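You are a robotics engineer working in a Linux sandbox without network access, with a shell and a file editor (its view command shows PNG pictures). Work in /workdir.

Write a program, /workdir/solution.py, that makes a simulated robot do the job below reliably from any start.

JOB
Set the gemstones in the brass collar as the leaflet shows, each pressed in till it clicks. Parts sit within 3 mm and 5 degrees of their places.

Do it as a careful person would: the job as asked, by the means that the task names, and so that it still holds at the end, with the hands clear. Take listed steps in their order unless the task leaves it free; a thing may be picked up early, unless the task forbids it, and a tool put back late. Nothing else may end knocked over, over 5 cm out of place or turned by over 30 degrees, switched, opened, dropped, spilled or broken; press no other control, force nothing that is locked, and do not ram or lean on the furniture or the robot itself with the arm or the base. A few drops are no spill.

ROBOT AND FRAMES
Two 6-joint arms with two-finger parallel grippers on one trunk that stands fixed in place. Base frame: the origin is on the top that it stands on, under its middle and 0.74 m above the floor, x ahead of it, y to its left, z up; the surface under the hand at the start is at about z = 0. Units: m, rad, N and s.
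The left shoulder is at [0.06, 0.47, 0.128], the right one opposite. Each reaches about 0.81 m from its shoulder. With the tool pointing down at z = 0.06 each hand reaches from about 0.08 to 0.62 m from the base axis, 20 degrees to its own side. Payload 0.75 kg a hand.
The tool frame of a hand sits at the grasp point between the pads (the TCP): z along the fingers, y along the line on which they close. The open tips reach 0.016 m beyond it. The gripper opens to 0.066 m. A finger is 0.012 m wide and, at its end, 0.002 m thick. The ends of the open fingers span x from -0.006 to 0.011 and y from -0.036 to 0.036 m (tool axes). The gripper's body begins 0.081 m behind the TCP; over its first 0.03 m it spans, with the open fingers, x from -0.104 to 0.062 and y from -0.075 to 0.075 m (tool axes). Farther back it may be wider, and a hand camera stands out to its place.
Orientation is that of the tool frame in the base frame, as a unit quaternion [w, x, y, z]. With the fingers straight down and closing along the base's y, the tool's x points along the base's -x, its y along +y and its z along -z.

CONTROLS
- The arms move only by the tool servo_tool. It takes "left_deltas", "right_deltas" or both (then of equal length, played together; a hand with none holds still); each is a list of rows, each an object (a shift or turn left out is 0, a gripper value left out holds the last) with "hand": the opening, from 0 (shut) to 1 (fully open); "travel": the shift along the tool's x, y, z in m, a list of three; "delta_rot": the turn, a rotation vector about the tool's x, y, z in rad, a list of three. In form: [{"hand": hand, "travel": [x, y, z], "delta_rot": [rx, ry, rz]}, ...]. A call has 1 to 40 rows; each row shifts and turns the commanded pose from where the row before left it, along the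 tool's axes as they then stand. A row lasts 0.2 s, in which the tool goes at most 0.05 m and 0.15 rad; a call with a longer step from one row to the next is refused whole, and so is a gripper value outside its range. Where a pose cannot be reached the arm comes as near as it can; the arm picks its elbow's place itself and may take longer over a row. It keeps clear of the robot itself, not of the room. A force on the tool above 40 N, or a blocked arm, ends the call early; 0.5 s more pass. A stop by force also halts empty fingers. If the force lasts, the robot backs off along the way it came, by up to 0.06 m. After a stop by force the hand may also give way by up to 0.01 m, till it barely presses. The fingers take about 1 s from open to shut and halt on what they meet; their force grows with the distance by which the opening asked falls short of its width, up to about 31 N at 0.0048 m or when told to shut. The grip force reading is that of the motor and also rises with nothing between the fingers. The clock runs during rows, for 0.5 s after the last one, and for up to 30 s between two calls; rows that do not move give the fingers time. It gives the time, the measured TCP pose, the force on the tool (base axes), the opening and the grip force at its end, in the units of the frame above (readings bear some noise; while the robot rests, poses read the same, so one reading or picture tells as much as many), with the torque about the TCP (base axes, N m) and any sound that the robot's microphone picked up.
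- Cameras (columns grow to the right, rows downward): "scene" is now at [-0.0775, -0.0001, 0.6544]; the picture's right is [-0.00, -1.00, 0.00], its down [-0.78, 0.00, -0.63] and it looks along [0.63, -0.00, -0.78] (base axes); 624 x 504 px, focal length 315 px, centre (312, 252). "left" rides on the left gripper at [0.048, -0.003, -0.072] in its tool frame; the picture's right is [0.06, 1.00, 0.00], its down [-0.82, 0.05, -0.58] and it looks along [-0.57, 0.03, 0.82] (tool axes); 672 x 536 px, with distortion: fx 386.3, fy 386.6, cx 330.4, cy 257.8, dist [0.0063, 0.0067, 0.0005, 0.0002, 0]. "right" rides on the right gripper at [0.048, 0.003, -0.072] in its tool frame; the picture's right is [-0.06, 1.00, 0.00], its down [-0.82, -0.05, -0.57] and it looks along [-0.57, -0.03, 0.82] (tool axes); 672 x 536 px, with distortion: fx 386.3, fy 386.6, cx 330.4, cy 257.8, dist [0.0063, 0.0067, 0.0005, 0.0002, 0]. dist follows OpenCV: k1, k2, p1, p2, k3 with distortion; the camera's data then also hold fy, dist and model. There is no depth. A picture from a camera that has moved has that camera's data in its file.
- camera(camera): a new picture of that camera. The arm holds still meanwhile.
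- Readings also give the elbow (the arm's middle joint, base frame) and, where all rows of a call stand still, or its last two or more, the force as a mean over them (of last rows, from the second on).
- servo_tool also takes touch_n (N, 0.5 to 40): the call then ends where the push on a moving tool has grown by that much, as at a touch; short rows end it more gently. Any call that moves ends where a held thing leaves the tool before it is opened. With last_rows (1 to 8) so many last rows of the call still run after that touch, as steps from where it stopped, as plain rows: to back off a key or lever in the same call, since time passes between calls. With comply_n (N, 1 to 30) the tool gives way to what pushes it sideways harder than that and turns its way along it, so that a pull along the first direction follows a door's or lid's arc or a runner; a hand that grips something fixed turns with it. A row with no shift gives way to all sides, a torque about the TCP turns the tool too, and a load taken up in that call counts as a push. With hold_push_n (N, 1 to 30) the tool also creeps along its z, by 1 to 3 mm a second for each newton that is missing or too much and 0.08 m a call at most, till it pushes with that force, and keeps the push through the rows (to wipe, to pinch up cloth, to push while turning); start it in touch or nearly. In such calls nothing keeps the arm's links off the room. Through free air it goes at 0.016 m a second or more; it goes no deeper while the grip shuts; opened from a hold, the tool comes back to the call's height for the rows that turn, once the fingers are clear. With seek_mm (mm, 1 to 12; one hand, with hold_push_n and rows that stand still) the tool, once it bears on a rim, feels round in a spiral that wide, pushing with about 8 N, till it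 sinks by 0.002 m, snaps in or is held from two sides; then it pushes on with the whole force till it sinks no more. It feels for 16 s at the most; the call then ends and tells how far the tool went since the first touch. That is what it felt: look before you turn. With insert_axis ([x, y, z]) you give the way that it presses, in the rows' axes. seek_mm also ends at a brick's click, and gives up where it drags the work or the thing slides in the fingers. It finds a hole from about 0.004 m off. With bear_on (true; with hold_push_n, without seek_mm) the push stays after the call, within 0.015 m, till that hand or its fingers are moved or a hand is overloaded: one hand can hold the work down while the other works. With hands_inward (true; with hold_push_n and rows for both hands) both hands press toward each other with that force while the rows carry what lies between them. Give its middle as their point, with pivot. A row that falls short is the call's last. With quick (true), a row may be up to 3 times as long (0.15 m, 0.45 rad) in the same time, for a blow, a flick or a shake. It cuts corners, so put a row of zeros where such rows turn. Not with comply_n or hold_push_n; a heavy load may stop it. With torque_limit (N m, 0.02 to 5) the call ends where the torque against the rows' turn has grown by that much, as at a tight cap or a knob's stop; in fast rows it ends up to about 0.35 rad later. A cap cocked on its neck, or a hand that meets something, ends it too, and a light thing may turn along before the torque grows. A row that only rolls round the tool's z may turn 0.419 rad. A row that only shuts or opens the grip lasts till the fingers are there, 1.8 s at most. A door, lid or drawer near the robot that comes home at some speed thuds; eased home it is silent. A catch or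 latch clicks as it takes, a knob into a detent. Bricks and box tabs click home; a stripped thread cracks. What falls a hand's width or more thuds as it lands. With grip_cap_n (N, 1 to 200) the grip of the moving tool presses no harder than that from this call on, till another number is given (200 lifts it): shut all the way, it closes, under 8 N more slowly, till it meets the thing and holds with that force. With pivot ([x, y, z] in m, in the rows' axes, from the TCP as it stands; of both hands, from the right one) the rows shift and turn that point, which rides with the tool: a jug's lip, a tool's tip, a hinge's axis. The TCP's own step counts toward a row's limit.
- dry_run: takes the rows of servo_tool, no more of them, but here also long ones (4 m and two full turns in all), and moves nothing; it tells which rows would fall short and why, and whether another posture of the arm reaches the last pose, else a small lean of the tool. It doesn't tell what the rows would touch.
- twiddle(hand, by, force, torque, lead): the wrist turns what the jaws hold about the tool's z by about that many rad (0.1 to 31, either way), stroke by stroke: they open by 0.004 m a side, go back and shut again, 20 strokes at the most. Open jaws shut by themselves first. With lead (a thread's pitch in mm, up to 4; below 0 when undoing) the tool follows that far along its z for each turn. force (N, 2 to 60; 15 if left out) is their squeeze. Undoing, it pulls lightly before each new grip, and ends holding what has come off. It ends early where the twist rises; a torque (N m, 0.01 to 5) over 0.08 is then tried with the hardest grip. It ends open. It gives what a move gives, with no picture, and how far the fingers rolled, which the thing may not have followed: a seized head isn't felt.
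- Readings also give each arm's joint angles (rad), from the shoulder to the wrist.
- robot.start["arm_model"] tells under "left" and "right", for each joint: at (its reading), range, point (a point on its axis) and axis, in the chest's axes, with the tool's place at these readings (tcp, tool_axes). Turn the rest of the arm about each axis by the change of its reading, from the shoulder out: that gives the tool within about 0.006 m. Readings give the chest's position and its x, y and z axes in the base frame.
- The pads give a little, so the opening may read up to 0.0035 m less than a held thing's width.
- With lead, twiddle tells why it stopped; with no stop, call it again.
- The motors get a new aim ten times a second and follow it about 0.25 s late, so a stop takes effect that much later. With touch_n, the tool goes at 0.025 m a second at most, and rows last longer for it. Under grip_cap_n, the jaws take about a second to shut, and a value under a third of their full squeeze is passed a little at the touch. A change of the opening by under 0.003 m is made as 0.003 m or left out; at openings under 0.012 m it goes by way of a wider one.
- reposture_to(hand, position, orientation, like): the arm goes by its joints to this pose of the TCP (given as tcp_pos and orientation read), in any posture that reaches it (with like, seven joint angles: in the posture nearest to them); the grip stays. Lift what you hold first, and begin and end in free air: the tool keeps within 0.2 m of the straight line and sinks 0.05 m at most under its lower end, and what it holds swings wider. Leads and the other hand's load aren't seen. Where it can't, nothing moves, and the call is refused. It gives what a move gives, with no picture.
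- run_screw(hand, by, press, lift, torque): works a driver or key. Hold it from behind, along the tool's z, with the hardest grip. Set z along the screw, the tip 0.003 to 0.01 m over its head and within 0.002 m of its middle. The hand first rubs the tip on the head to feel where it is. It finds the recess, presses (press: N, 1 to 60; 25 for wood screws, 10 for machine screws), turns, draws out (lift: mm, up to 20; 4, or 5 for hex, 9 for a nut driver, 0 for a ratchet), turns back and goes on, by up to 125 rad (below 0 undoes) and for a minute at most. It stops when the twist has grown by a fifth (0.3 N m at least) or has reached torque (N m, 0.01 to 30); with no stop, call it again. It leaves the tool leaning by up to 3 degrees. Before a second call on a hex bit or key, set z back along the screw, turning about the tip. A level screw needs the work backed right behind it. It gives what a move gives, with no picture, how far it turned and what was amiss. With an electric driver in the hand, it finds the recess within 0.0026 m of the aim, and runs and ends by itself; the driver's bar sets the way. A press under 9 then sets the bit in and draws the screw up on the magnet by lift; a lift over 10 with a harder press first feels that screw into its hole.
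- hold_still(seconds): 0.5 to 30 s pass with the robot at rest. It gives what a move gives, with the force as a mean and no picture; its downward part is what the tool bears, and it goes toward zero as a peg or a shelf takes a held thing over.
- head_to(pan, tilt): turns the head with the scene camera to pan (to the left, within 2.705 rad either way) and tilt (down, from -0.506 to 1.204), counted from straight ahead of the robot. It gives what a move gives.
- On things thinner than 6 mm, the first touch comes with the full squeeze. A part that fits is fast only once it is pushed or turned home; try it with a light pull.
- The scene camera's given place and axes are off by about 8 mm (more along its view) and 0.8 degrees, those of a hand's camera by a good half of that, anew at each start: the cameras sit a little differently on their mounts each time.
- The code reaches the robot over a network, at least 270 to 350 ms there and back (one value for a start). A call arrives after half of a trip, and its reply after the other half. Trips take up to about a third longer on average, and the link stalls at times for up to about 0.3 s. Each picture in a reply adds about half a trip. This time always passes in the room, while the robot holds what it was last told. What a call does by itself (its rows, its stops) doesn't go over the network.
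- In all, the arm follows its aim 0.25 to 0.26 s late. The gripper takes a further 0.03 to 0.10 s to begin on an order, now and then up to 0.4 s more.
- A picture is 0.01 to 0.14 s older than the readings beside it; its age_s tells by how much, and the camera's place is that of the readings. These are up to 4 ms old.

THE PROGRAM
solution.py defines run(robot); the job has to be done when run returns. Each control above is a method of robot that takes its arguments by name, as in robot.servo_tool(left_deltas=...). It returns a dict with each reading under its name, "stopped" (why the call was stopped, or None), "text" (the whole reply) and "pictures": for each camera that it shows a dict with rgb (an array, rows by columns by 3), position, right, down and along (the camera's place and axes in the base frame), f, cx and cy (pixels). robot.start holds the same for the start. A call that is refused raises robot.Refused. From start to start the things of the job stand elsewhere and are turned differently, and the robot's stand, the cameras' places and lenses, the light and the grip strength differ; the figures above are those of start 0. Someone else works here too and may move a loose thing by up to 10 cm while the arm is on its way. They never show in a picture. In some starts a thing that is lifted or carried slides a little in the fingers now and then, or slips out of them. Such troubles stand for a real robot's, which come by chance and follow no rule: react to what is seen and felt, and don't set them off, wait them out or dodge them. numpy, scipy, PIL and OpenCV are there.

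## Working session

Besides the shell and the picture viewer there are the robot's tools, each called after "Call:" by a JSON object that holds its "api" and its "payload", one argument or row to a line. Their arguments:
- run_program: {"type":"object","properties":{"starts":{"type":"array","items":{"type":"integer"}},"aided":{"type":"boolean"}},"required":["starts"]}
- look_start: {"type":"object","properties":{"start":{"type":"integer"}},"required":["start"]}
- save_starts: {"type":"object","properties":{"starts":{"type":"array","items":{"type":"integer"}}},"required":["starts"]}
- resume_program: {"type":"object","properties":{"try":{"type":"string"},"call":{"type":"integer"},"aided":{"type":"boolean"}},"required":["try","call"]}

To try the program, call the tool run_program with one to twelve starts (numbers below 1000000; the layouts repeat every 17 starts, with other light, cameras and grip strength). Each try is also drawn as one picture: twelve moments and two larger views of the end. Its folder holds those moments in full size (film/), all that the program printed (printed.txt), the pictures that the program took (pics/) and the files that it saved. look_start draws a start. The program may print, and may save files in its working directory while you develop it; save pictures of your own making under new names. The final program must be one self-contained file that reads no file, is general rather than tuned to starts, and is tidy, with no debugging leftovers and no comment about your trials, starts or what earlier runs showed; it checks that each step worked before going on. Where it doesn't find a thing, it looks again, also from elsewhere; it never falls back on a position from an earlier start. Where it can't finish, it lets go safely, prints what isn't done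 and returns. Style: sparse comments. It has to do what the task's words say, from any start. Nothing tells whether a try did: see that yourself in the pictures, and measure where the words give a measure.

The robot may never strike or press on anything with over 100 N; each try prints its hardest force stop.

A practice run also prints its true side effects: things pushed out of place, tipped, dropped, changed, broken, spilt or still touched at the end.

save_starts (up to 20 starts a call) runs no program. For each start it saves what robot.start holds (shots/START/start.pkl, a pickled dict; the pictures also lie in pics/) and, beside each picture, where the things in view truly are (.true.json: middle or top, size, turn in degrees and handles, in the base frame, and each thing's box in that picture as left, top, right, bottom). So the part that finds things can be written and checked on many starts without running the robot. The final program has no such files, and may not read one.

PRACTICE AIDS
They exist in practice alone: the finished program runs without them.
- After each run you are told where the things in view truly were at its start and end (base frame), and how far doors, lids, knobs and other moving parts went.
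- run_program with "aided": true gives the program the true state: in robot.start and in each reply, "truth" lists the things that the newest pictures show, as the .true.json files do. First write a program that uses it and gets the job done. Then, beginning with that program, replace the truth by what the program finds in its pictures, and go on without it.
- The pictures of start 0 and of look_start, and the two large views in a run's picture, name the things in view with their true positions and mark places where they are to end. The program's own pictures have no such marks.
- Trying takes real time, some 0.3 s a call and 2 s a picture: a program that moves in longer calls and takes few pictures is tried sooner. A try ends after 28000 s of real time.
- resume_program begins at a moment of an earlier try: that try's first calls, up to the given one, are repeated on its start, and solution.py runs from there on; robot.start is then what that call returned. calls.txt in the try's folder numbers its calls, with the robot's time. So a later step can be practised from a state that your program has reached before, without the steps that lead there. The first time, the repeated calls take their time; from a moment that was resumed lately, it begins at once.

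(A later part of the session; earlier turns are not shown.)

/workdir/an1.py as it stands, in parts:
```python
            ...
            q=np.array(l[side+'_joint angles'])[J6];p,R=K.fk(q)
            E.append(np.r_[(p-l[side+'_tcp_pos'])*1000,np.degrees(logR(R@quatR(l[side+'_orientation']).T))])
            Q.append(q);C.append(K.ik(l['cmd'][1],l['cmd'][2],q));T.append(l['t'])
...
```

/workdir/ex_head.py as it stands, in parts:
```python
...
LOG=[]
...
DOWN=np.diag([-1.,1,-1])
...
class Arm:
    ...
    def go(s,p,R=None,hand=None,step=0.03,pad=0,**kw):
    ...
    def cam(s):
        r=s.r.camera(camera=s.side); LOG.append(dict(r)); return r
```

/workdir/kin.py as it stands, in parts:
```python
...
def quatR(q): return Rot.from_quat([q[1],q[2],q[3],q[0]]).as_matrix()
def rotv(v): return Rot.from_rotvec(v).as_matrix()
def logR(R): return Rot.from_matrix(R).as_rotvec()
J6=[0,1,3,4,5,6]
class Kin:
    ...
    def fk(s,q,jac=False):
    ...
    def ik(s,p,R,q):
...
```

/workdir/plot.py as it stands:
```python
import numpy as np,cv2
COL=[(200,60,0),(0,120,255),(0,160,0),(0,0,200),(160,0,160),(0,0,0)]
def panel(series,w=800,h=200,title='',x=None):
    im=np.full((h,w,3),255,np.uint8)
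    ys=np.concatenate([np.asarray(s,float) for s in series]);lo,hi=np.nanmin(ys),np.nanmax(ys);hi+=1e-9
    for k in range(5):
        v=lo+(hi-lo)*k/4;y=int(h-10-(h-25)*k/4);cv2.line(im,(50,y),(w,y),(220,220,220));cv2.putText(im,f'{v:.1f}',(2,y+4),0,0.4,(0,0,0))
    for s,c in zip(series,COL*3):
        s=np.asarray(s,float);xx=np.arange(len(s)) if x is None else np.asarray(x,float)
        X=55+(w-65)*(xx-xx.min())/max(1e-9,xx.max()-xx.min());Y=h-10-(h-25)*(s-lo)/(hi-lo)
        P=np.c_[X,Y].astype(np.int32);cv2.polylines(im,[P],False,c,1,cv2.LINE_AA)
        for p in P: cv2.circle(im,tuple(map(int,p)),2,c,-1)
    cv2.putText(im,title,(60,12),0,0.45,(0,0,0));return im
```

View /workdir/tmp/a.png

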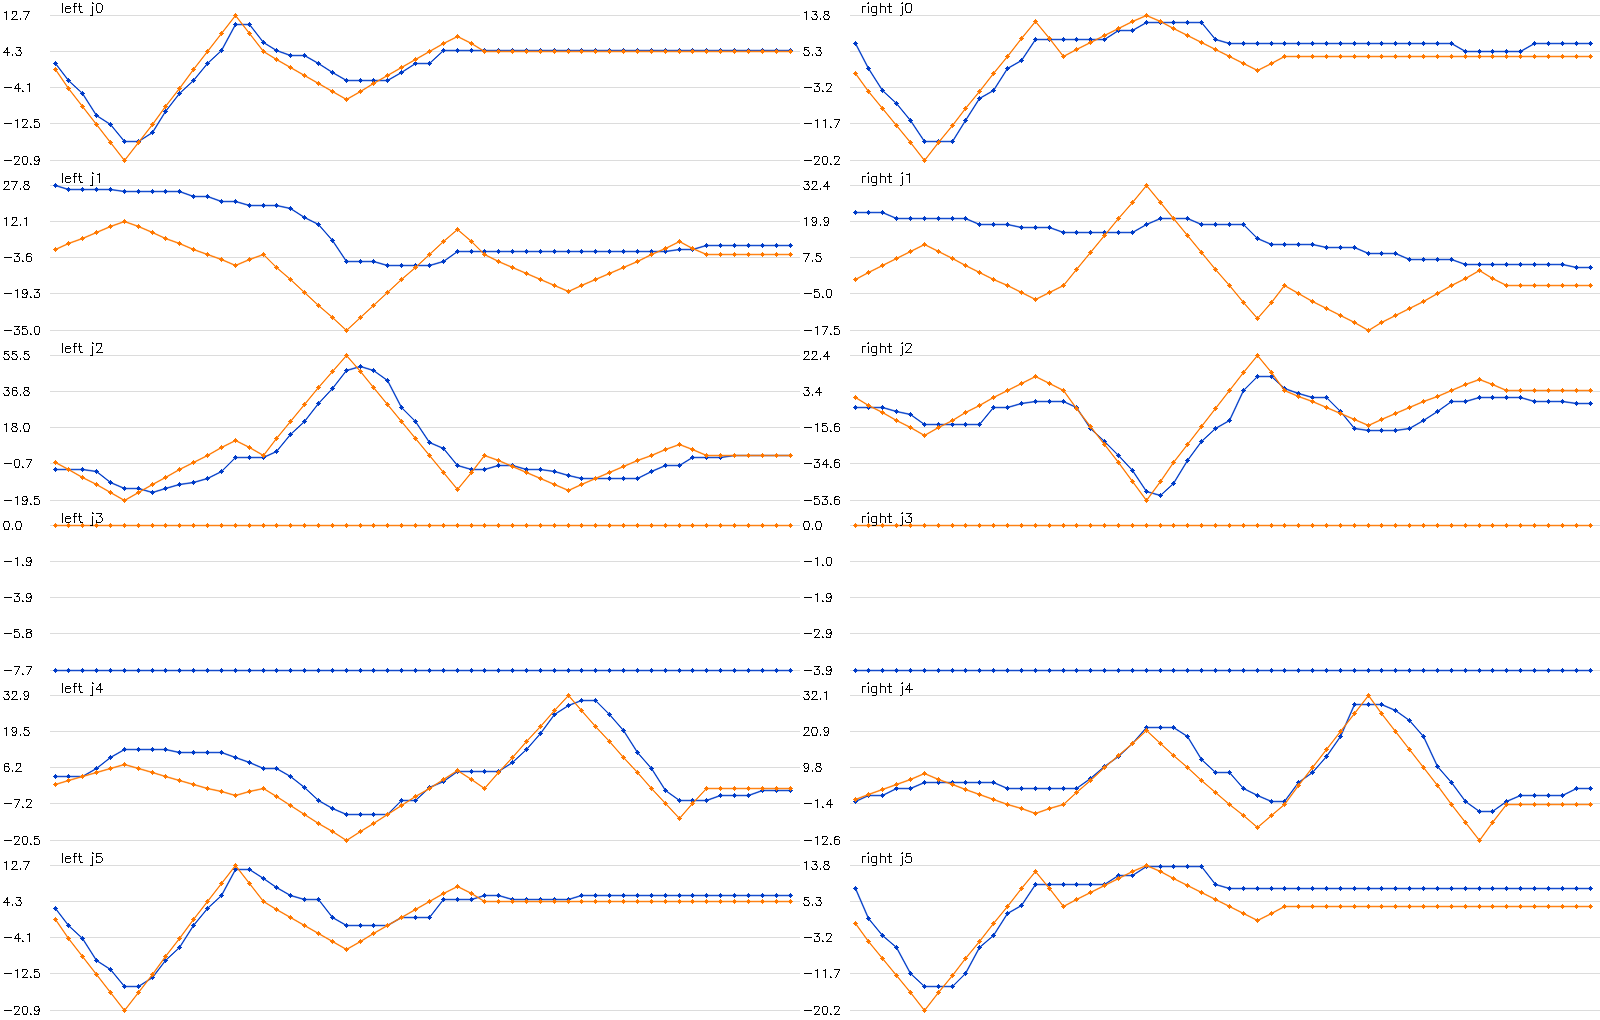

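```bash
cd /workdir; cat > vis0.py <<'EOF'
import numpy as np,cv2,pickle
from kin import *
class Cam:
    def __init__(s,pic,p=None,R=None):
        s.pic=pic;s.rgb=pic['rgb']
        s.K=np.array([[pic['f'],0,pic['cx']],[0,pic.get('fy',pic['f']),pic['cy']],[0,0,1.]])
        s.d=np.array(pic.get('dist',np.zeros(5)),float)
        s.p=np.array(pic['position'],float) if p is None else p
        s.R=Rot.from_matrix(np.c_[pic['right'],pic['down'],pic['along']]).as_matrix() if R is None else R
    def proj(s,X,p=None,R=None):
        c=(np.asarray(X)-(s.p if p is None else p))@(s.R if R is None else R)
        x,y=c[...,0]/c[...,2],c[...,1]/c[...,2];r=x*x+y*y;k1,k2,p1,p2,k3=s.d
        g=1+r*(k1+r*(k2+r*k3))
        return np.stack([s.K[0,0]*(x*g+2*p1*x*y+p2*(r+2*x*x))+s.K[0,2],s.K[1,1]*(y*g+p1*(r+2*y*y)+2*p2*x*y)+s.K[1,2]],-1)
    def rays(s,uv):
        n=cv2.undistortPoints(np.asarray(uv,float).reshape(-1,1,2),s.K,s.d).reshape(-1,2)
        return np.c_[n,np.ones(len(n))]@s.R.T
    def onz(s,uv,z):
        r=s.rays(uv);return s.p+r*((z-s.p[2])/r[:,2])[:,None]
    def top(s,z,x0,x1,y0,y1,res):
        X,Y=np.meshgrid(np.arange(x0,x1,res),np.arange(y0,y1,res))
        uv=s.proj(np.stack([X,Y,X*0+z],-1)).astype(np.float32)
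        return cv2.remap(s.rgb,uv[...,0],uv[...,1],cv2.INTER_CUBIC)
def load(run):
    L=pickle.load(open(run+'/log.pkl','rb'));out=[];last=L[0]
    for l in L[1:]:
        if 'cmd' in l: last=l
        for k,p in l.get('pictures',{}).items(): out.append((k,Cam(p),last))
    return L[0],out
def holes(cam):
    f=cv2.GaussianBlur(cam.rgb,(0,0),0.8).astype(np.float32)
    brass=((f[...,0]-f[...,2]>0.5*f[...,0])&(f[...,1]>0.63*f[...,0])&(f[...,0]>70))|((f[...,0]>200)&(f[...,0]-f[...,2]>25))
    n,lab,st,cen=cv2.connectedComponentsWithStats((~brass).astype(np.uint8),connectivity=4)
    out=[]
    for i in range(1,n):
        if 60<st[i,4]<12000:
            c=max(cv2.findContours((lab==i).astype(np.uint8),cv2.RETR_EXTERNAL,cv2.CHAIN_APPROX_NONE)[0],key=len)
            e=cv2.fitEllipse(c);a=np.pi*e[1][0]*e[1][1]/4
            if abs(cv2.contourArea(c)/a-1)<0.06 and np.median(f[lab==i][:,0])<110 and e[1][0]>0.35*e[1][1]: out.append((np.array(e[0]),c[:,0].astype(float)))
    return out,brass
EOF
cat > an2.py <<'EOF'
from vis0 import *
st,V=load('runs/004_start5')
ims=[]
for i in (1,36):
    k,c,l=V[i];H,b=holes(c)
    print(k,len(H))
    for e,cn in H:
        P=c.onz(cn,0.022);el=cv2.fitEllipse((P[:,:2]*1000).astype(np.float32));print(np.round(np.array(el[0])-[263,10],1),np.round(el[1],1))
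    ims.append(c.top(0.022,0.14,0.38,-0.11,0.13,0.0003))
cv2.imwrite('tmp/a.png',np.hstack(ims)[:,:,::-1])
EOF
python3 an2.py
```

```text
left 14
[-54.7  -5.3] [27.2 28.3]
[-49.  -33.9] [14.2 15.1]
[-49.2  23.5] [13.9 14.7]
[-34.8 -56.8] [22.1 23.3]
[-35.2  46.6] [21.7 22.7]
[-13.4 -73.7] [13.8 14.5]
[-14.1  64.1] [13.1 14.3]
[ 10.6 -82.3] [17.3 18.8]
[ 9.8 73. ] [17.2 18.4]
[ 36.3 -82.7] [13.8 14.5]
[35.7 73.9] [12.7 14.1]
[ 60.8 -74.5] [17.6 18.9]
[60.3 66.2] [16.8 18.4]
[266.1 117.7] [16.6 41.6]
right 12
[-62.1  -2.4] [28.1 29. ]
[-56.9  26.9] [14.6 15.8]
[-56.2 -31.5] [14.7 15.8]
[-43.1  50.3] [22.8 23.6]
[-41.8 -54.8] [22.8 23.8]
[-22.3  67.7] [14.1 15.6]
[-20.4 -71.9] [14.6 15.4]
[ 1.2 76.6] [18.2 19.9]
[  3.7 -80.4] [18.6 19.4]
[26.7 77.3] [13.9 15.4]
[ 29.2 -80.7] [14.1 15.2]
[50.8 69.3] [18.  19.3]
```

View /workdir/tmp/a.png

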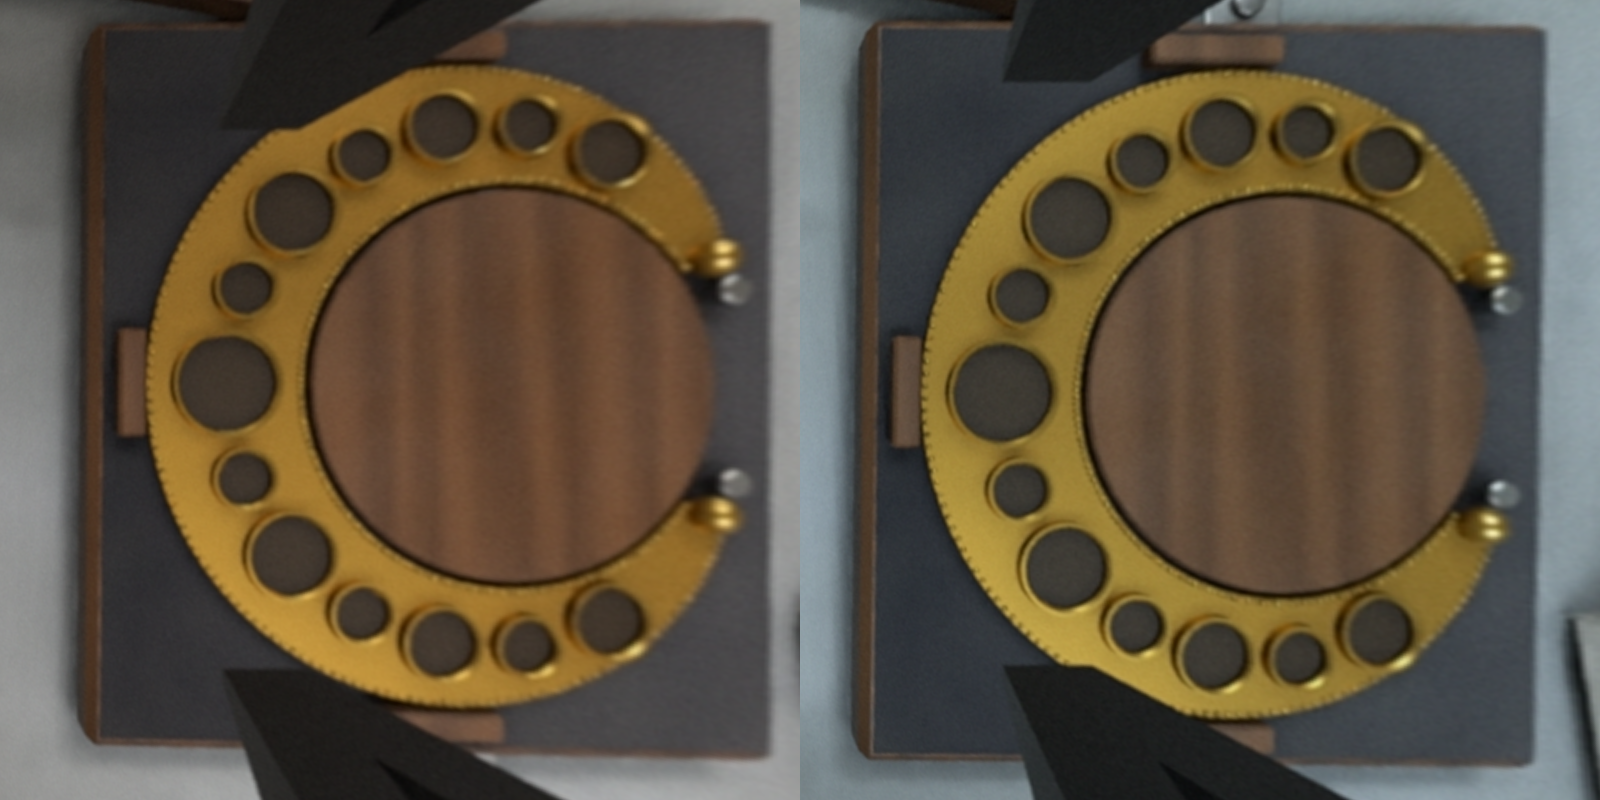

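```bash
cd /workdir; cat > ba.py <<'EOF'
from vis0 import *
from scipy.optimize import least_squares
from scipy.ndimage import map_coordinates
st,V=load('runs/004_start5')
V=V[:11]+V[35:46]
S0=np.array([[-60,0],[-54.5,28.7],[-40.5,51.7],[-19.3,69],[4.5,77.6],[30.3,78.3],[54.8,70.3]])/1000
RAD=np.array([14,7.5,11.5,7.5,9.5,7.5,9.5])/1000
C0=np.array([0.263,0.01,0.022])
def socks(S): return np.vstack([S[:0:-1]*[1,-1],S]),np.r_[RAD[:0:-1],RAD]
TK=np.array([-1.6,-1,-.5,-.2,0,.2,.5,1,1.6])
def pose(c,x): return c.p+x[:3]/1000, rotv(x[3:]/100)@c.R
def ring(c,x,S,f,k,th):
    p,R=pose(c,x);s,r=socks(S)
    n=np.c_[np.cos(th),np.sin(th),0*th];cen=C0+np.c_[s[k],0*th]
    t=((cen+n*r[k,None]-p)*n).sum(1)/(p[2]-C0[2])
    return c.proj(cen+n*(r[k]+np.interp(t,TK,f)/1000)[:,None],p,R),t
X=[];KS=[]
for side,c,l in V:
    H,_=holes(c);s,r=socks(S0)
    P=np.array([c.onz(h[1],0.022).mean(0) for h in H])[:,:2]-C0[:2]
    best=None
    for a in P:
        for b in s:
            if np.linalg.norm(a-b)<0.016:
                d=np.linalg.norm(P[:,None]-(a-b)-s[None],axis=2);sc=np.minimum(d.min(1),0.006).sum()
                if best is None or sc<best[0]: best=(sc,d)
    d=best[1];ok=d.min(1)<0.005;ks=d.argmin(1)[ok];uv=np.array([h[0] for h in H])[ok]
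    x=least_squares(lambda x:np.r_[(c.proj(C0+np.c_[s[ks],0*ks],*pose(c,x))-uv).ravel(),x*0.1],np.zeros(6)).x
    X.append(x);KS.append(ks)
X=np.array(X);S=S0.copy();f=np.zeros(len(TK))
def meas(c,x,S,f,ks,reach):
    th=np.tile(np.arange(36)*np.pi/18,len(ks));k=np.repeat(ks,36)
    a,t=ring(c,x,S,f,k,th);b,_=ring(c,x,S,f,k,th+0.01);o,_=ring(c,x,S,f+1,k,th)
    d=b-a;n=np.c_[d[:,1],-d[:,0]];n/=np.linalg.norm(n,axis=1)[:,None];n*=np.sign(((o-a)*n).sum(1))[:,None]
    g=np.log(cv2.GaussianBlur(c.rgb[...,0].astype(np.float32),(0,0),0.7)+10)
    u=np.arange(-reach-1,reach+1.01,0.25);q=a[:,None]+n[:,None]*u[None,:,None]
    pr=map_coordinates(g,[q[...,1],q[...,0]],order=3,mode='nearest');gr=pr[:,4:]-pr[:,:-4];i=gr[:,1:-1].argmax(1)+1;j=np.arange(len(i))
    y0,y1,y2=gr[j,i-1],gr[j,i],gr[j,i+1];off=u[i+2]+0.25*np.clip(0.5*(y0-y2)/(y0-2*y1+y2-1e-9),-1,1)
    ok=y1>0.06
    return k[ok],th[ok],(a+n*off[:,None])[ok],n[ok]
for reach in (4,3,2,2):
    M=[meas(c,x,S,f,ks,reach) for (s_,c,l),x,ks in zip(V,X,KS)]
    def unpack(v):
        S=np.r_[v[0],0,v[1:13]].reshape(7,2)/1000;return S,v[13:13+len(TK)],v[13+len(TK):].reshape(-1,6)
    def res(v,split=False):
        S,f,X=unpack(v);out=[]
        for (s_,c,l),x,(k,th,q,n) in zip(V,X,M): out.append(((ring(c,x,S,f,k,th)[0]-q)*n).sum(1))
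        if split: return out
        return np.concatenate(out+[[(S[0,0]-S0[0,0])*1e4,(S[4,1]-S0[4,1])*1e4],np.diff(f,2)*0.3,X.ravel()*0.01])
    v=np.r_[S[0,0]*1000,S[1:].ravel()*1000,f,X.ravel()]
    sol=least_squares(res,v,loss='soft_l1',f_scale=0.4,max_nfev=8);S,f,X=unpack(sol.x)
    print(reach,np.median(np.abs(sol.fun)))
print((S*1000).round(2).tolist(),f.round(2))
for (s_,c,l),x,r,ks in zip(V,X,res(sol.x,True),KS): print(s_,len(ks),np.round(l[s_+'_tcp_pos'],3),x[:3].round(1),np.degrees(x[3:]/100).round(2),r.std().round(2))
pickle.dump((S,f,X),open('ba.pkl','wb'))
A=np.c_[2*S[:,0],np.ones(7)];w=np.linalg.lstsq(A,(S**2).sum(1),rcond=None)[0];R=np.sqrt(w[1]+w[0]**2);print(w[0],R,np.hypot(S[:,0]-w[0],S[:,1])*1000,np.linalg.norm(np.diff(S,axis=0),axis=1)*1000)
EOF
time python3 ba.py
```

```text
4 0.3649388275031379
3 0.24420190296442185
2 0.22666910730847217
2 0.22260667803403617
[[-60.0, 0.0], [-54.68, 28.31], [-41.11, 50.81], [-20.69, 67.43], [2.21, 75.72], [26.5, 76.08], [49.53, 68.22]] [-0.86 -0.3   0.23  0.46  0.1   0.04 -0.11 -0.42 -1.13]
left 10 [0.201 0.066 0.201] [ 2.7  7.2 -0.7] [-0.61  1.91 -0.63] 0.28
left 13 [0.159 0.015 0.158] [3.4 7.5 0.1] [-0.44  2.04 -0.5 ] 0.32
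left 7 [0.159 0.04  0.087] [2.9 6.7 0.3] [-0.44  1.97 -0.02] 0.27
left 8 [0.22  0.06  0.089] [ 3.1  6.3 -0.3] [-0.46  1.93  0.05] 0.49
left 4 [0.262 0.079 0.074] [4.  6.8 0.6] [-1.07  2.28  0.21] 0.45
left 3 [0.298 0.083 0.072] [ 5.6  6.4 -1.8] [-1.39  1.87 -0.09] 0.67
left 7 [0.262 0.079 0.089] [ 6.1  3.1 -5.4] [-1.96  1.85  0.19] 0.3
left 8 [0.26  0.128 0.13 ] [ 5.3  3.6 -6.3] [-2.29  1.53 -0.08] 0.31
left 11 [0.201 0.044 0.058] [ 6.5  3.6 -2.7] [-1.14  1.6   0.18] 0.73
left 5 [0.21  0.061 0.047] [-0.3  4.7 -0.8] [-0.36  2.    0.37] 0.61
left 7 [0.23  0.071 0.049] [ 2.9  5.6 -0.4] [-0.37  1.76  0.34] 0.57
right 10 [ 0.199 -0.044  0.204] [ 6.1  2.6 -7.9] [ 0.26  0.15 -0.54] 0.35
right 12 [0.16  0.006 0.164] [ 6.6  2.  -7. ] [ 0.3   0.41 -0.54] 0.28
right 6 [ 0.16  -0.021  0.091] [ 6.7  2.1 -6.4] [ 0.2   0.54 -0.69] 0.32
right 8 [ 0.223 -0.041  0.091] [ 6.6  2.1 -6.9] [ 0.24  0.42 -0.67] 0.73
right 4 [ 0.259 -0.06   0.07 ] [ 7.5  0.3 -6. ] [ 1.25  0.89 -0.66] 0.54
right 3 [ 0.298 -0.059  0.074] [ 6.5  1.4 -7.8] [ 2.14  0.81 -0.66] 0.62
right 9 [ 0.262 -0.06   0.089] [-0.2  6.5 -9.4] [ 0.96 -0.01 -0.59] 0.67
right 12 [ 0.261 -0.108  0.132] [-0.6  6.5 -9.9] [ 0.93 -0.11 -0.62] 0.36
right 11 [ 0.201 -0.023  0.064] [ 1.5  6.7 -7.6] [ 0.58  0.06 -0.63] 0.7
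right 5 [ 0.209 -0.04   0.051] [ 5.  -3.6 -6.6] [ 0.59  0.5  -0.73] 0.57
right 5 [ 0.229 -0.049  0.051] [ 6.6  2.1 -7.3] [ 0.27  0.31 -0.72] 0.64
0.01619657451091649 0.07652662573149474 [76.19671238 76.3199272  76.59030821 76.86038331 77.00005364 76.77948953
 75.93358117] [28.81034934 26.27177235 26.33039832 24.35139818 24.29623361 24.33458284]
real	0m11.875s
user	0m15.914s
sys	0m0.273s
```

```bash
cd /workdir; cat > ba2.py <<'EOF'
exec(open('ba.py').read().split('X=[];KS=[]')[0])
S,f,X=pickle.load(open('ba.pkl','rb'))
rows=[]
for name,cx,R,sg,lim in (('outer',0.0108,0.0945,-1,2.6),('inner',0.0325,0.0605,1,2.2)):
  for it,reach in enumerate((8,4,3)):
    P=[]
    for (s_,c,l),x in zip(V,X):
        p,Rm=pose(c,x);th=np.arange(-lim,lim,0.02)+np.pi;n3=np.c_[np.cos(th),np.sin(th),0*th]
        a=c.proj(C0+[cx,0,0]+n3*R,p,Rm);b=c.proj(C0+[cx,0,0]+n3*R+np.c_[-n3[:,1],n3[:,0],0*th]*1e-4,p,Rm);o=c.proj(C0+[cx,0,0]+n3*(R+sg*0.001),p,Rm)
        d=b-a;n=np.c_[d[:,1],-d[:,0]];n/=np.linalg.norm(n,axis=1)[:,None];n*=np.sign(((o-a)*n).sum(1))[:,None]
        im=c.rgb.astype(np.float32)
        g=cv2.GaussianBlur(im[...,0]*.5+im[...,1]*.5-im[...,2],(0,0),0.7)
        u=np.arange(-reach-1,reach+1.01,0.25);q=a[:,None]+n[:,None]*u[None,:,None]
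        pr=map_coordinates(g,[q[...,1],q[...,0]],order=1,mode='nearest');gr=pr[:,4:]-pr[:,:-4];i=gr.argmax(1);j=np.arange(len(i))
        ok=(gr[j,i]>6)&(a.min(1)>8)&(a[:,0]<664)&(a[:,1]<528)&(i>0)&(i<gr.shape[1]-1)
        W=Cam(c.pic,p,Rm).onz((a+n*u[i+2][:,None])[ok],C0[2])-C0
        t=((W+C0-p)*n3[ok]).sum(1)/(p[2]-C0[2])
        P.append(np.c_[W[:,:2],t,th[ok]])
    P=np.vstack(P)
    def res(v): return (np.hypot(P[:,0]*1000-v[0],P[:,1]*1000)-np.interp(P[:,2],TK,v[1:]))
    sol=least_squares(lambda v:np.r_[res(v),np.diff(v[1:],2)*.3],np.r_[cx*1000,np.full(len(TK),R*1000)],loss='soft_l1',f_scale=0.15)
    cx,R=sol.x[0]/1000,sol.x[5]/1000
  r=res(sol.x);print(name,sol.x.round(2),np.median(np.abs(r)))
  print([round(float(np.median(r[np.abs(np.abs(P[:,3]-np.pi)-a)<0.1])),2) for a in np.arange(0.1,lim,0.2)])
ims=[Cam(V[i][1].pic,*pose(V[i][1],X[i])).top(0.022,0.263-0.12,0.263+0.12,-0.11,0.13,0.0003) for i in (0,12)]
cv2.imwrite('tmp/a.png',np.hstack(ims)[:,:,::-1])
EOF
time python3 ba2.py
```

```text
outer [11.33 96.46 96.08 95.69 95.31 94.72 94.35 93.19 92.02 91.35] 0.25566661465357043
[-0.28, -0.18, -0.09, 0.04, 0.2, 0.33, 0.3, -0.02, -0.52, -1.34, -0.4, nan, nan]
inner [22.81 62.51 61.7  60.89 60.   59.55 58.97 58.32 57.31 56.45] 0.1442464511471897
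[-0.08, -0.02, 0.01, 0.04, 0.06, 0.04, -0.01, -0.02, -0.02, -0.05, -0.0]
numpy/_core/fromnumeric.py:3860: RuntimeWarning: Mean of empty slice.
  return _methods._mean(a, axis=axis, dtype=dtype,
numpy/_core/_methods.py:144: RuntimeWarning: invalid value encountered in scalar divide
  ret = ret.dtype.type(ret / rcount)

real	0m0.971s
user	0m1.359s
sys	0m0.161s
```

```bash
cd /workdir; cat > an3.py <<'EOF'
import pickle,sys
from kin import *
from plot import *
np.set_printoptions(suppress=True,linewidth=200)
L=pickle.load(open('runs/004_start5/log.pkl','rb'))
cols=[]
for c,side in enumerate(('left','right')):
    K=Kin(L[0],side);Q=[];C=[];T=[];Q0=[]
    for l in L:
        if 'cmd' in l and l['cmd'][0]==side:
            q=np.array(l[side+'_joint angles'])[J6];Q0.append(q)
            q=K.ik(np.array(l[side+'_tcp_pos']),quatR(l[side+'_orientation']),q)
            p,R,J=K.fk(q,True)
            T.append(J.T@np.r_[l[side+'_force'],l[side+'_moment']])
            Q.append(q);C.append(K.ik(l['cmd'][1],l['cmd'][2],q))
    Q=np.array(Q);C=np.array(C);T=np.array(T);E=Q-C
    print('ik-read',((Q-np.array(Q0))*1000).mean(0).round(2),((Q-np.array(Q0))*1000).std(0).round(2))
    ps=[]
    for j in range(6):
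        A=np.c_[E[:,j],np.ones(len(E))];w=np.linalg.lstsq(A,T[:,j],rcond=None)[0]
        print(side,j,w.round(3),(T[:,j]-A@w).std().round(3),'range',T[:,j].min().round(2),T[:,j].max().round(2))
        ps.append(panel([T[:,j],A@w],h=170,title=f'{side} {j}'))
    cols.append(np.vstack(ps))
cv2.imwrite('tmp/a.png',np.hstack(cols))
EOF
python3 an3.py
```

```text
ik-read [ 0.23  0.07 -0.28  0.15  0.31  0.39] [0.55 0.72 0.92 0.88 1.06 1.02]
left 0 [68.149 -0.058] 0.26 range -0.84 0.66
left 1 [0.549 0.348] 1.251 range -2.32 2.86
left 2 [383.079   0.125] 1.32 range -4.98 5.16
left 3 [-6.909 -0.055] 0.143 range -0.44 0.26
left 4 [-135.911    0.175] 1.735 range -3.56 3.64
left 5 [ 4.959 -0.014] 0.025 range -0.07 0.06
ik-read [-0.36 -0.03 -0.01 -0.09 -0.06 -0.38] [0.77 0.82 1.07 0.8  1.21 0.99]
right 0 [49.218 -0.059] 0.242 range -0.71 0.53
right 1 [-1.834  0.642] 1.205 range -1.95 2.62
right 2 [298.112   0.28 ] 2.074 range -4.78 4.71
right 3 [7.557 0.044] 0.12 range -0.28 0.25
right 4 [-158.575   -0.371] 1.538 range -3.43 3.62
right 5 [ 5.651 -0.004] 0.026 range -0.08 0.07
```

View /workdir/tmp/a.png

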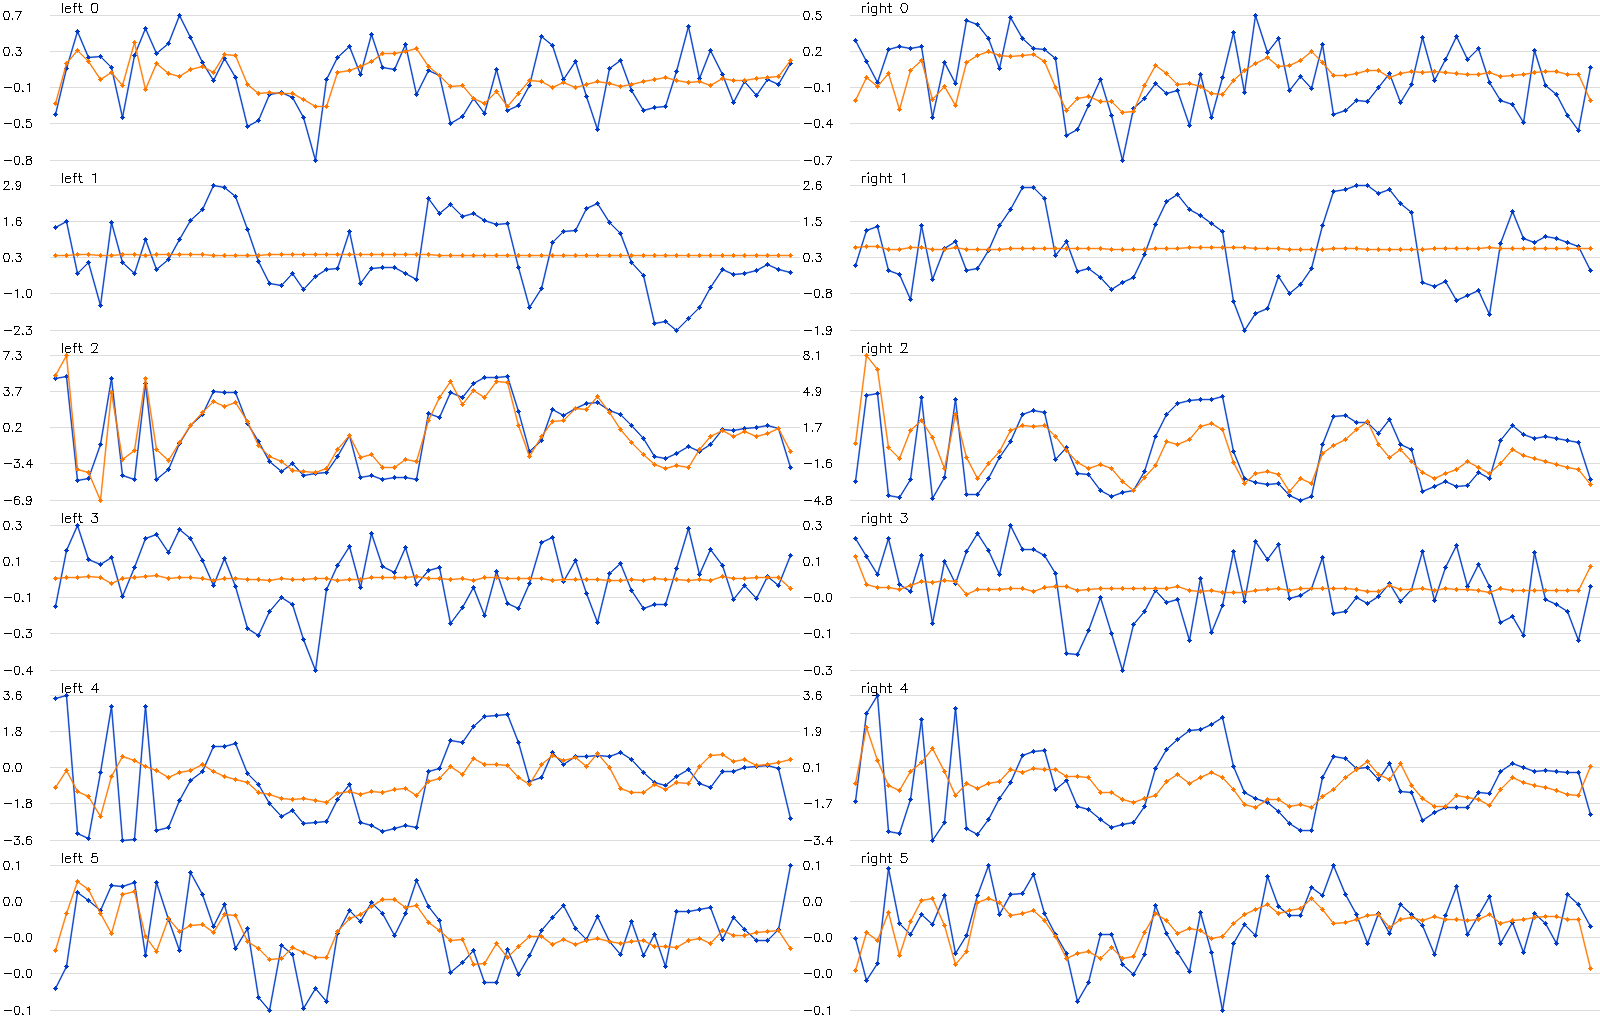

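```bash
cd /workdir; cat > an3.py <<'EOF'
import pickle,sys
from kin import *
from plot import *
np.set_printoptions(suppress=True,linewidth=200)
L=pickle.load(open('runs/004_start5/log.pkl','rb'))
for c,side in enumerate(('left','right')):
    K=Kin(L[0],side);Q=[];C=[];W=[];JJ=[]
    for l in L:
        if 'cmd' in l and l['cmd'][0]==side:
            q=np.array(l[side+'_joint angles'])[J6]
            q=K.ik(np.array(l[side+'_tcp_pos']),quatR(l[side+'_orientation']),q)
            p,R,J=K.fk(q,True);JJ.append(J)
            W.append(np.r_[l[side+'_force'],l[side+'_moment']])
            Q.append(q);C.append(K.ik(l['cmd'][1],l['cmd'][2],q))
    Q=np.array(Q);C=np.array(C);W=np.array(W);E=Q-C;JJ=np.array(JJ)
    Ji=np.linalg.inv(JJ).transpose(0,2,1)
    for name,rows,M in (('F6',slice(0,3),Ji),('M6',slice(3,6),Ji),('F3',slice(0,3),np.linalg.pinv(JJ[:,:3].transpose(0,2,1)))):
        A=np.concatenate([M[:,rows]*E[:,None,:],M[:,rows]],2).reshape(-1,12);y=W[:,rows].ravel()
        w=np.linalg.solve(A.T@A+np.diag([1e-7]*6+[1e-3]*6),A.T@y);print(side,name,w.round(2),(y-A@w).std().round(3),y.std().round(3))
    T=np.einsum('nij,ni->nj',JJ[:,:3],W[:,:3])
    for j in range(6):
        A=np.c_[E,np.ones(len(E))];w=np.linalg.lstsq(A,T[:,j],rcond=None)[0];print(j,w.round(1),(T[:,j]-A@w).std().round(2))
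EOF
python3 an3.py
```

```text
left F6 [  69.07  117.    157.   -447.03   18.43   18.36   48.6    -3.08   -2.12  -29.86   -2.73  -48.57] 1.907 6.169
left M6 [-5.68 -3.86  9.75 -8.58 25.37  4.41  0.09 -0.08 -3.06 -0.04 -2.23 -0.01] 0.101 0.172
left F3 [   99.5    101.82   540.43   114.34   117.87 -1259.       0.51    -2.49     2.59    -0.55    -4.21     7.73] 2.595 6.169
0 [69.6 -2.4 -5.8  6.  -9.3  9.5  0. ] 0.26
1 [-111.8   57.7  185.8  162.1  -18.6   63.9    1.1] 0.6
2 [-172.5  -62.6  352.8   87.2   16.3   76.8    1.5] 1.11
3 [31.1 -1.2 -1.6  9.6 -4.4  3.5  0.1] 0.11
4 [-53.7 -71.8 170.9   0.7  24.8  20.9   0.6] 0.52
5 [-0.  -0.   0.1 -0.  -0.   0.   0. ] 0.0
right F6 [ 121.57  100.98   88.49 1277.17   59.18  -49.8   -57.56   -7.74   -7.6    18.34   -7.95   57.67] 3.565 6.069
right M6 [-7.84  6.64 -5.59  6.87 44.51  4.56  0.33  1.6  -3.88  0.17 -3.71 -0.  ] 0.114 0.181
right F3 [ 78.38  90.75 497.82  41.83 189.03 242.89  -0.33  -1.46   2.37   0.7   -3.21   1.81] 3.636 6.069
0 [ 94.8  -0.6   3.5  31.5   7.8 -28.7   0.1] 0.22
1 [  94.4   43.5  101.8  -62.  -102.2  -41.5    0.5] 1.05
2 [ 133.3  -64.7  193.6 -212.8 -126.5  -52.7    0.3] 2.14
3 [ 40.6  -0.3   1.7  20.1   3.7 -13.4   0.1] 0.09
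4 [  69.6  -68.9  100.7 -107.2  -42.5  -32.4    0.1] 1.1
5 [-0. -0.  0. -0. -0.  0.  0.] 0.0
```

```bash
cd /workdir; cat > an3.py <<'EOF'
import pickle,sys
from kin import *
from plot import *
from scipy.optimize import least_squares
np.set_printoptions(suppress=True,linewidth=200)
L=pickle.load(open('runs/004_start5/log.pkl','rb'))
cols=[]
for c,side in enumerate(('left','right')):
    K=Kin(L[0],side);Q=[];C=[];W=[];JJ=[];CP=[]
    p0=np.array(L[0][side+'_tcp_pos']);R0=quatR(L[0][side+'_orientation']);print(p0,L[0][side+'_orientation'])
    for l in L:
        if 'cmd' in l and l['cmd'][0]==side:
            q=np.array(l[side+'_joint angles'])[J6]
            q=K.ik(np.array(l[side+'_tcp_pos']),quatR(l[side+'_orientation']),q)
            p,R,J=K.fk(q,True);JJ.append(J)
            W.append(np.r_[l[side+'_force'],l[side+'_moment']])
            Q.append(q);C.append(K.ik(l['cmd'][1],l['cmd'][2],q));CP.append(l['cmd'][1])
    Q=np.array(Q);C=np.array(C);W=np.array(W);JJ=np.array(JJ);CP=np.array(CP)
    Jinv=np.linalg.inv(JJ)
    def model(v):
        tw=np.c_[v[:3]/1000+np.cross(v[3:6]/1000,CP-p0),np.tile(v[3:6]/1000,(len(CP),1))]
        E=Q-C-np.einsum('nij,nj->ni',Jinv,tw)
        return E,np.einsum('nji,nj->ni',Jinv,E*v[6:12]+v[12:18])
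    s=least_squares(lambda v:np.r_[(model(v)[1]-W)[:,:3].ravel(),((model(v)[1]-W)[:,3:]*0.3).ravel(),v[:6]*0.1,v[12:]*1,(v[6:12]-[70,120,150,10,20,5])*0.01],np.r_[np.zeros(6),70,120,150,10,20,5,np.zeros(6)])
    E,F=model(s.x);print(side,s.x.round(2),(F-W).std(0).round(2))
    cols.append(np.vstack([panel([W[:,j],F[:,j]],h=110,title=f'{side} W{j}') for j in range(6)]+[panel([E[:,j]*1000],h=90,title=f'E{j}') for j in range(6)]))
cv2.imwrite('tmp/a.png',np.hstack(cols))
EOF
python3 an3.py
```

```text
[0.3126 0.2788 0.3291] [-0.003, 0.0, 1.0, 0.003]
left [ -0.08   0.04   2.46   7.01 -28.72   4.66   7.69 118.24 173.8   -0.53   1.35  24.51   0.01  -0.46  -0.43  -0.02  -0.28   0.2 ] [1.16 2.28 1.16 1.71 0.71 0.08]
[ 0.2887 -0.0349  0.2687] [-0.003, 0.0, 1.0, -0.006]
right [ -3.32  -1.79  -7.33   5.13   1.54   5.36  52.43 119.95 155.22   6.77  50.36  -6.46   0.13  -0.97   4.04   0.06  -2.49   0.06] [1.88 4.49 1.59 1.48 0.63 0.05]
```

View /workdir/tmp/a.png

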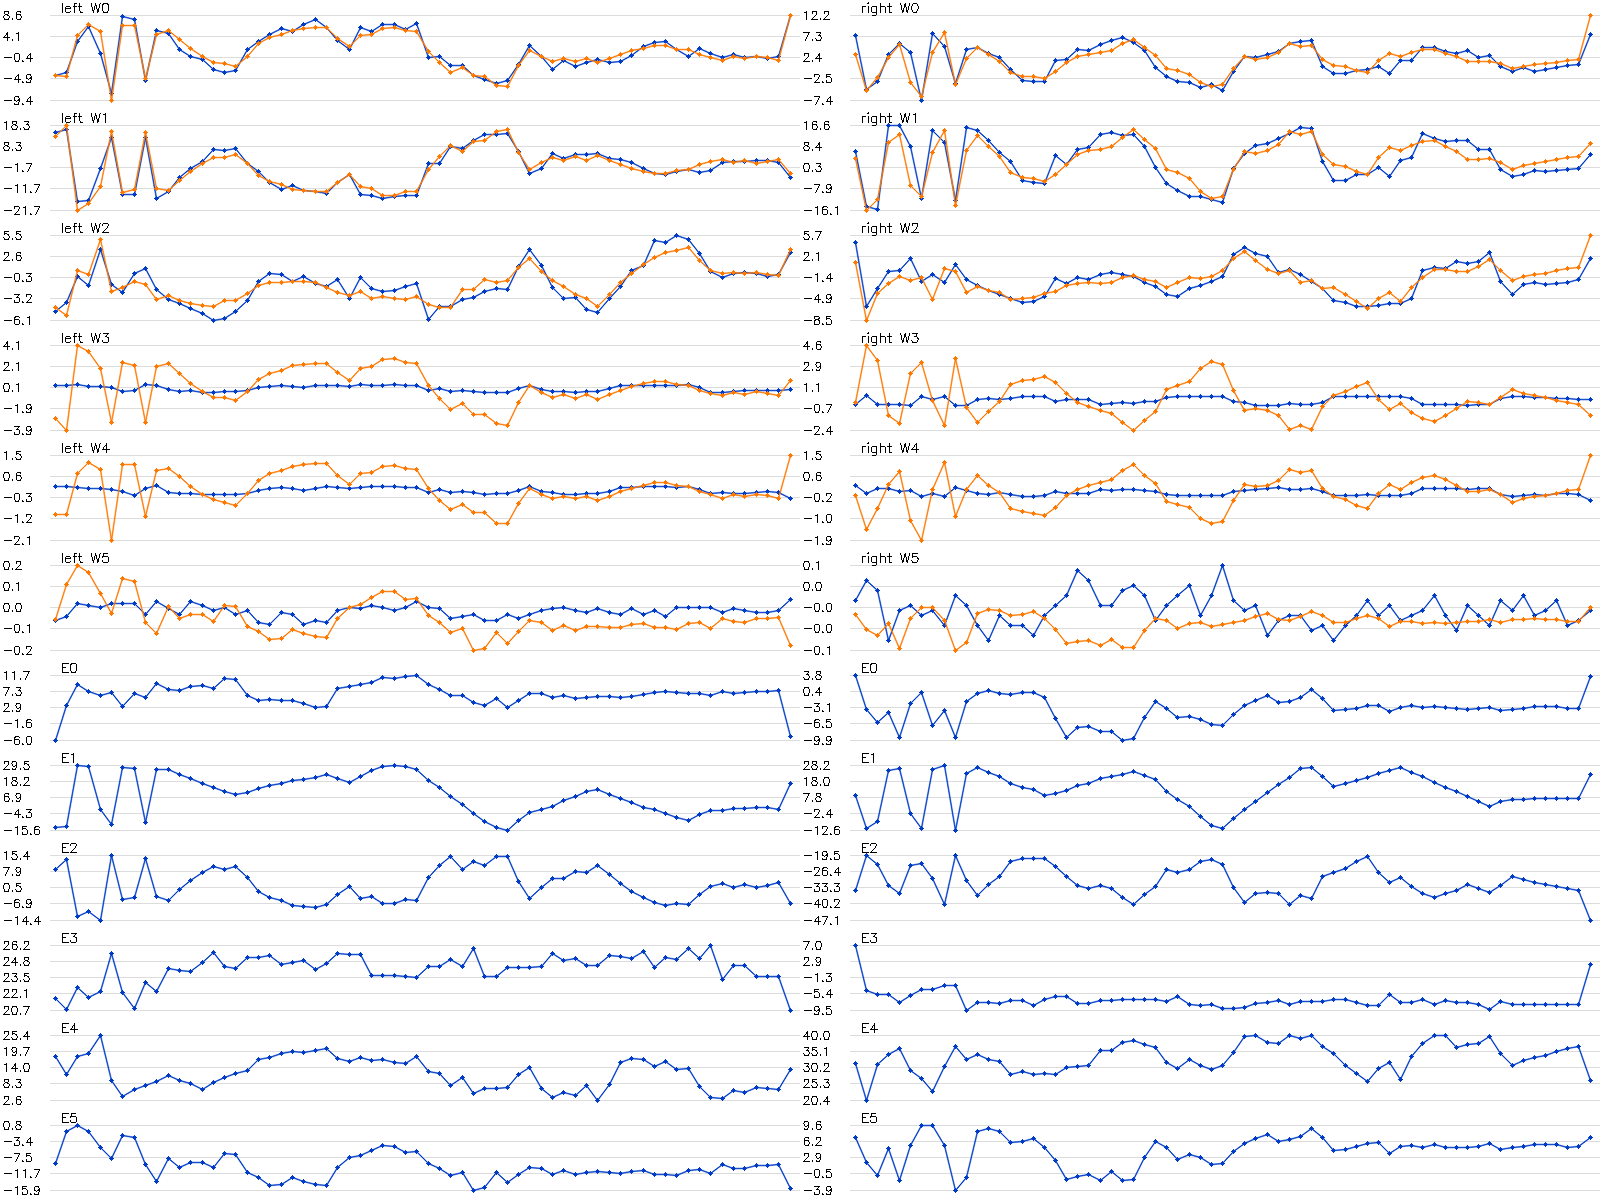

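```bash
cd /workdir; (cat kin.py; sed -n '1,200p' ex_head.py) > solution.py; cat >> solution.py <<'EOF'
HALF=np.array([4,21,9,6,5,4])*1e-3
MID=np.array([0,8,2,0,3,0])*1e-3
def fine(A,K,p,R,n=5):
    out=[]
    for it in range(n):
        q=K.ik(*A.pose(),np.array(A.last[A.side+'_joint angles'])[J6]);qc=K.ik(A.p,A.R,q);d=K.ik(p,R,q)-q
        s=np.sign(d)*(np.abs(d)>0.0007)
        lead=np.maximum(0.85*HALF,s*(qc-q+MID))
        A.go(*K.fk(q+d+s*lead-MID),pad=2)
        pm,Rm=A.pose();out.append(np.r_[(pm-p)*1000,np.degrees(logR(Rm@R.T))].round(1).tolist())
        LOG[-1]['goal']=(p,R)
    RES.append(out)
RES=[]
def run(robot):
    import io,contextlib
    L=Arm(robot,'left');R=Arm(robot,'right')
    LOG.append(dict(robot.start))
    T={}
    for t in robot.start['truth']: T.setdefault(t['name'],[]).append(np.array(t['centre']))
    rng=np.random.default_rng(0)
    try:
      with contextlib.redirect_stdout(open('out.txt','w')):
        print(robot.dry_run(left_deltas=[{'travel':[0,0,0.01]}])['text'])
        for A,sg in ((R,-1),(L,1)):
            K=Kin(robot.start,A.side)
            A.go([0.2,sg*0.2,0.2],DOWN)
            r=robot.reposture_to(hand=A.side,position=[0.2,sg*0.2,0.19],orientation=[0,0,1,0]);print(r['text'])
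            A.p=np.array([0.2,sg*0.2,0.19]);A.R=DOWN
            A.go([0.08,sg*0.16,0.06],DOWN)
            for h in (1,0.7,0.42,0.22,0):
                A.go(A.p,hand=h,pad=4);A.cam()
            A.go(A.p,hand=0.7,pad=4)
            p=np.array([0.25,sg*0.04,0.06])
            A.go(p)
            for k in range(8):
                fine(A,K,p+rng.normal(size=3)*0.002,DOWN,4)
            for name in (['white gemstone'] if sg<0 else ['red gemstone','blue gemstone','green gemstone']):
                s=T[name][0]
                for z,dx in ((0.2,0),(0.1,0),(0.06,-0.03),(0.04,0)):
                    A.go([s[0]+dx,s[1],z],pad=2);A.cam()
                A.go([s[0],s[1],0.1])
            A.go([0.25,sg*0.35,0.2],DOWN)
    finally:
        pickle.dump(LOG,open('log.pkl','wb'))
    for r in RES: print([x[:3] for x in r],r[-1][3:])
EOF
```

```text
(no output)
```

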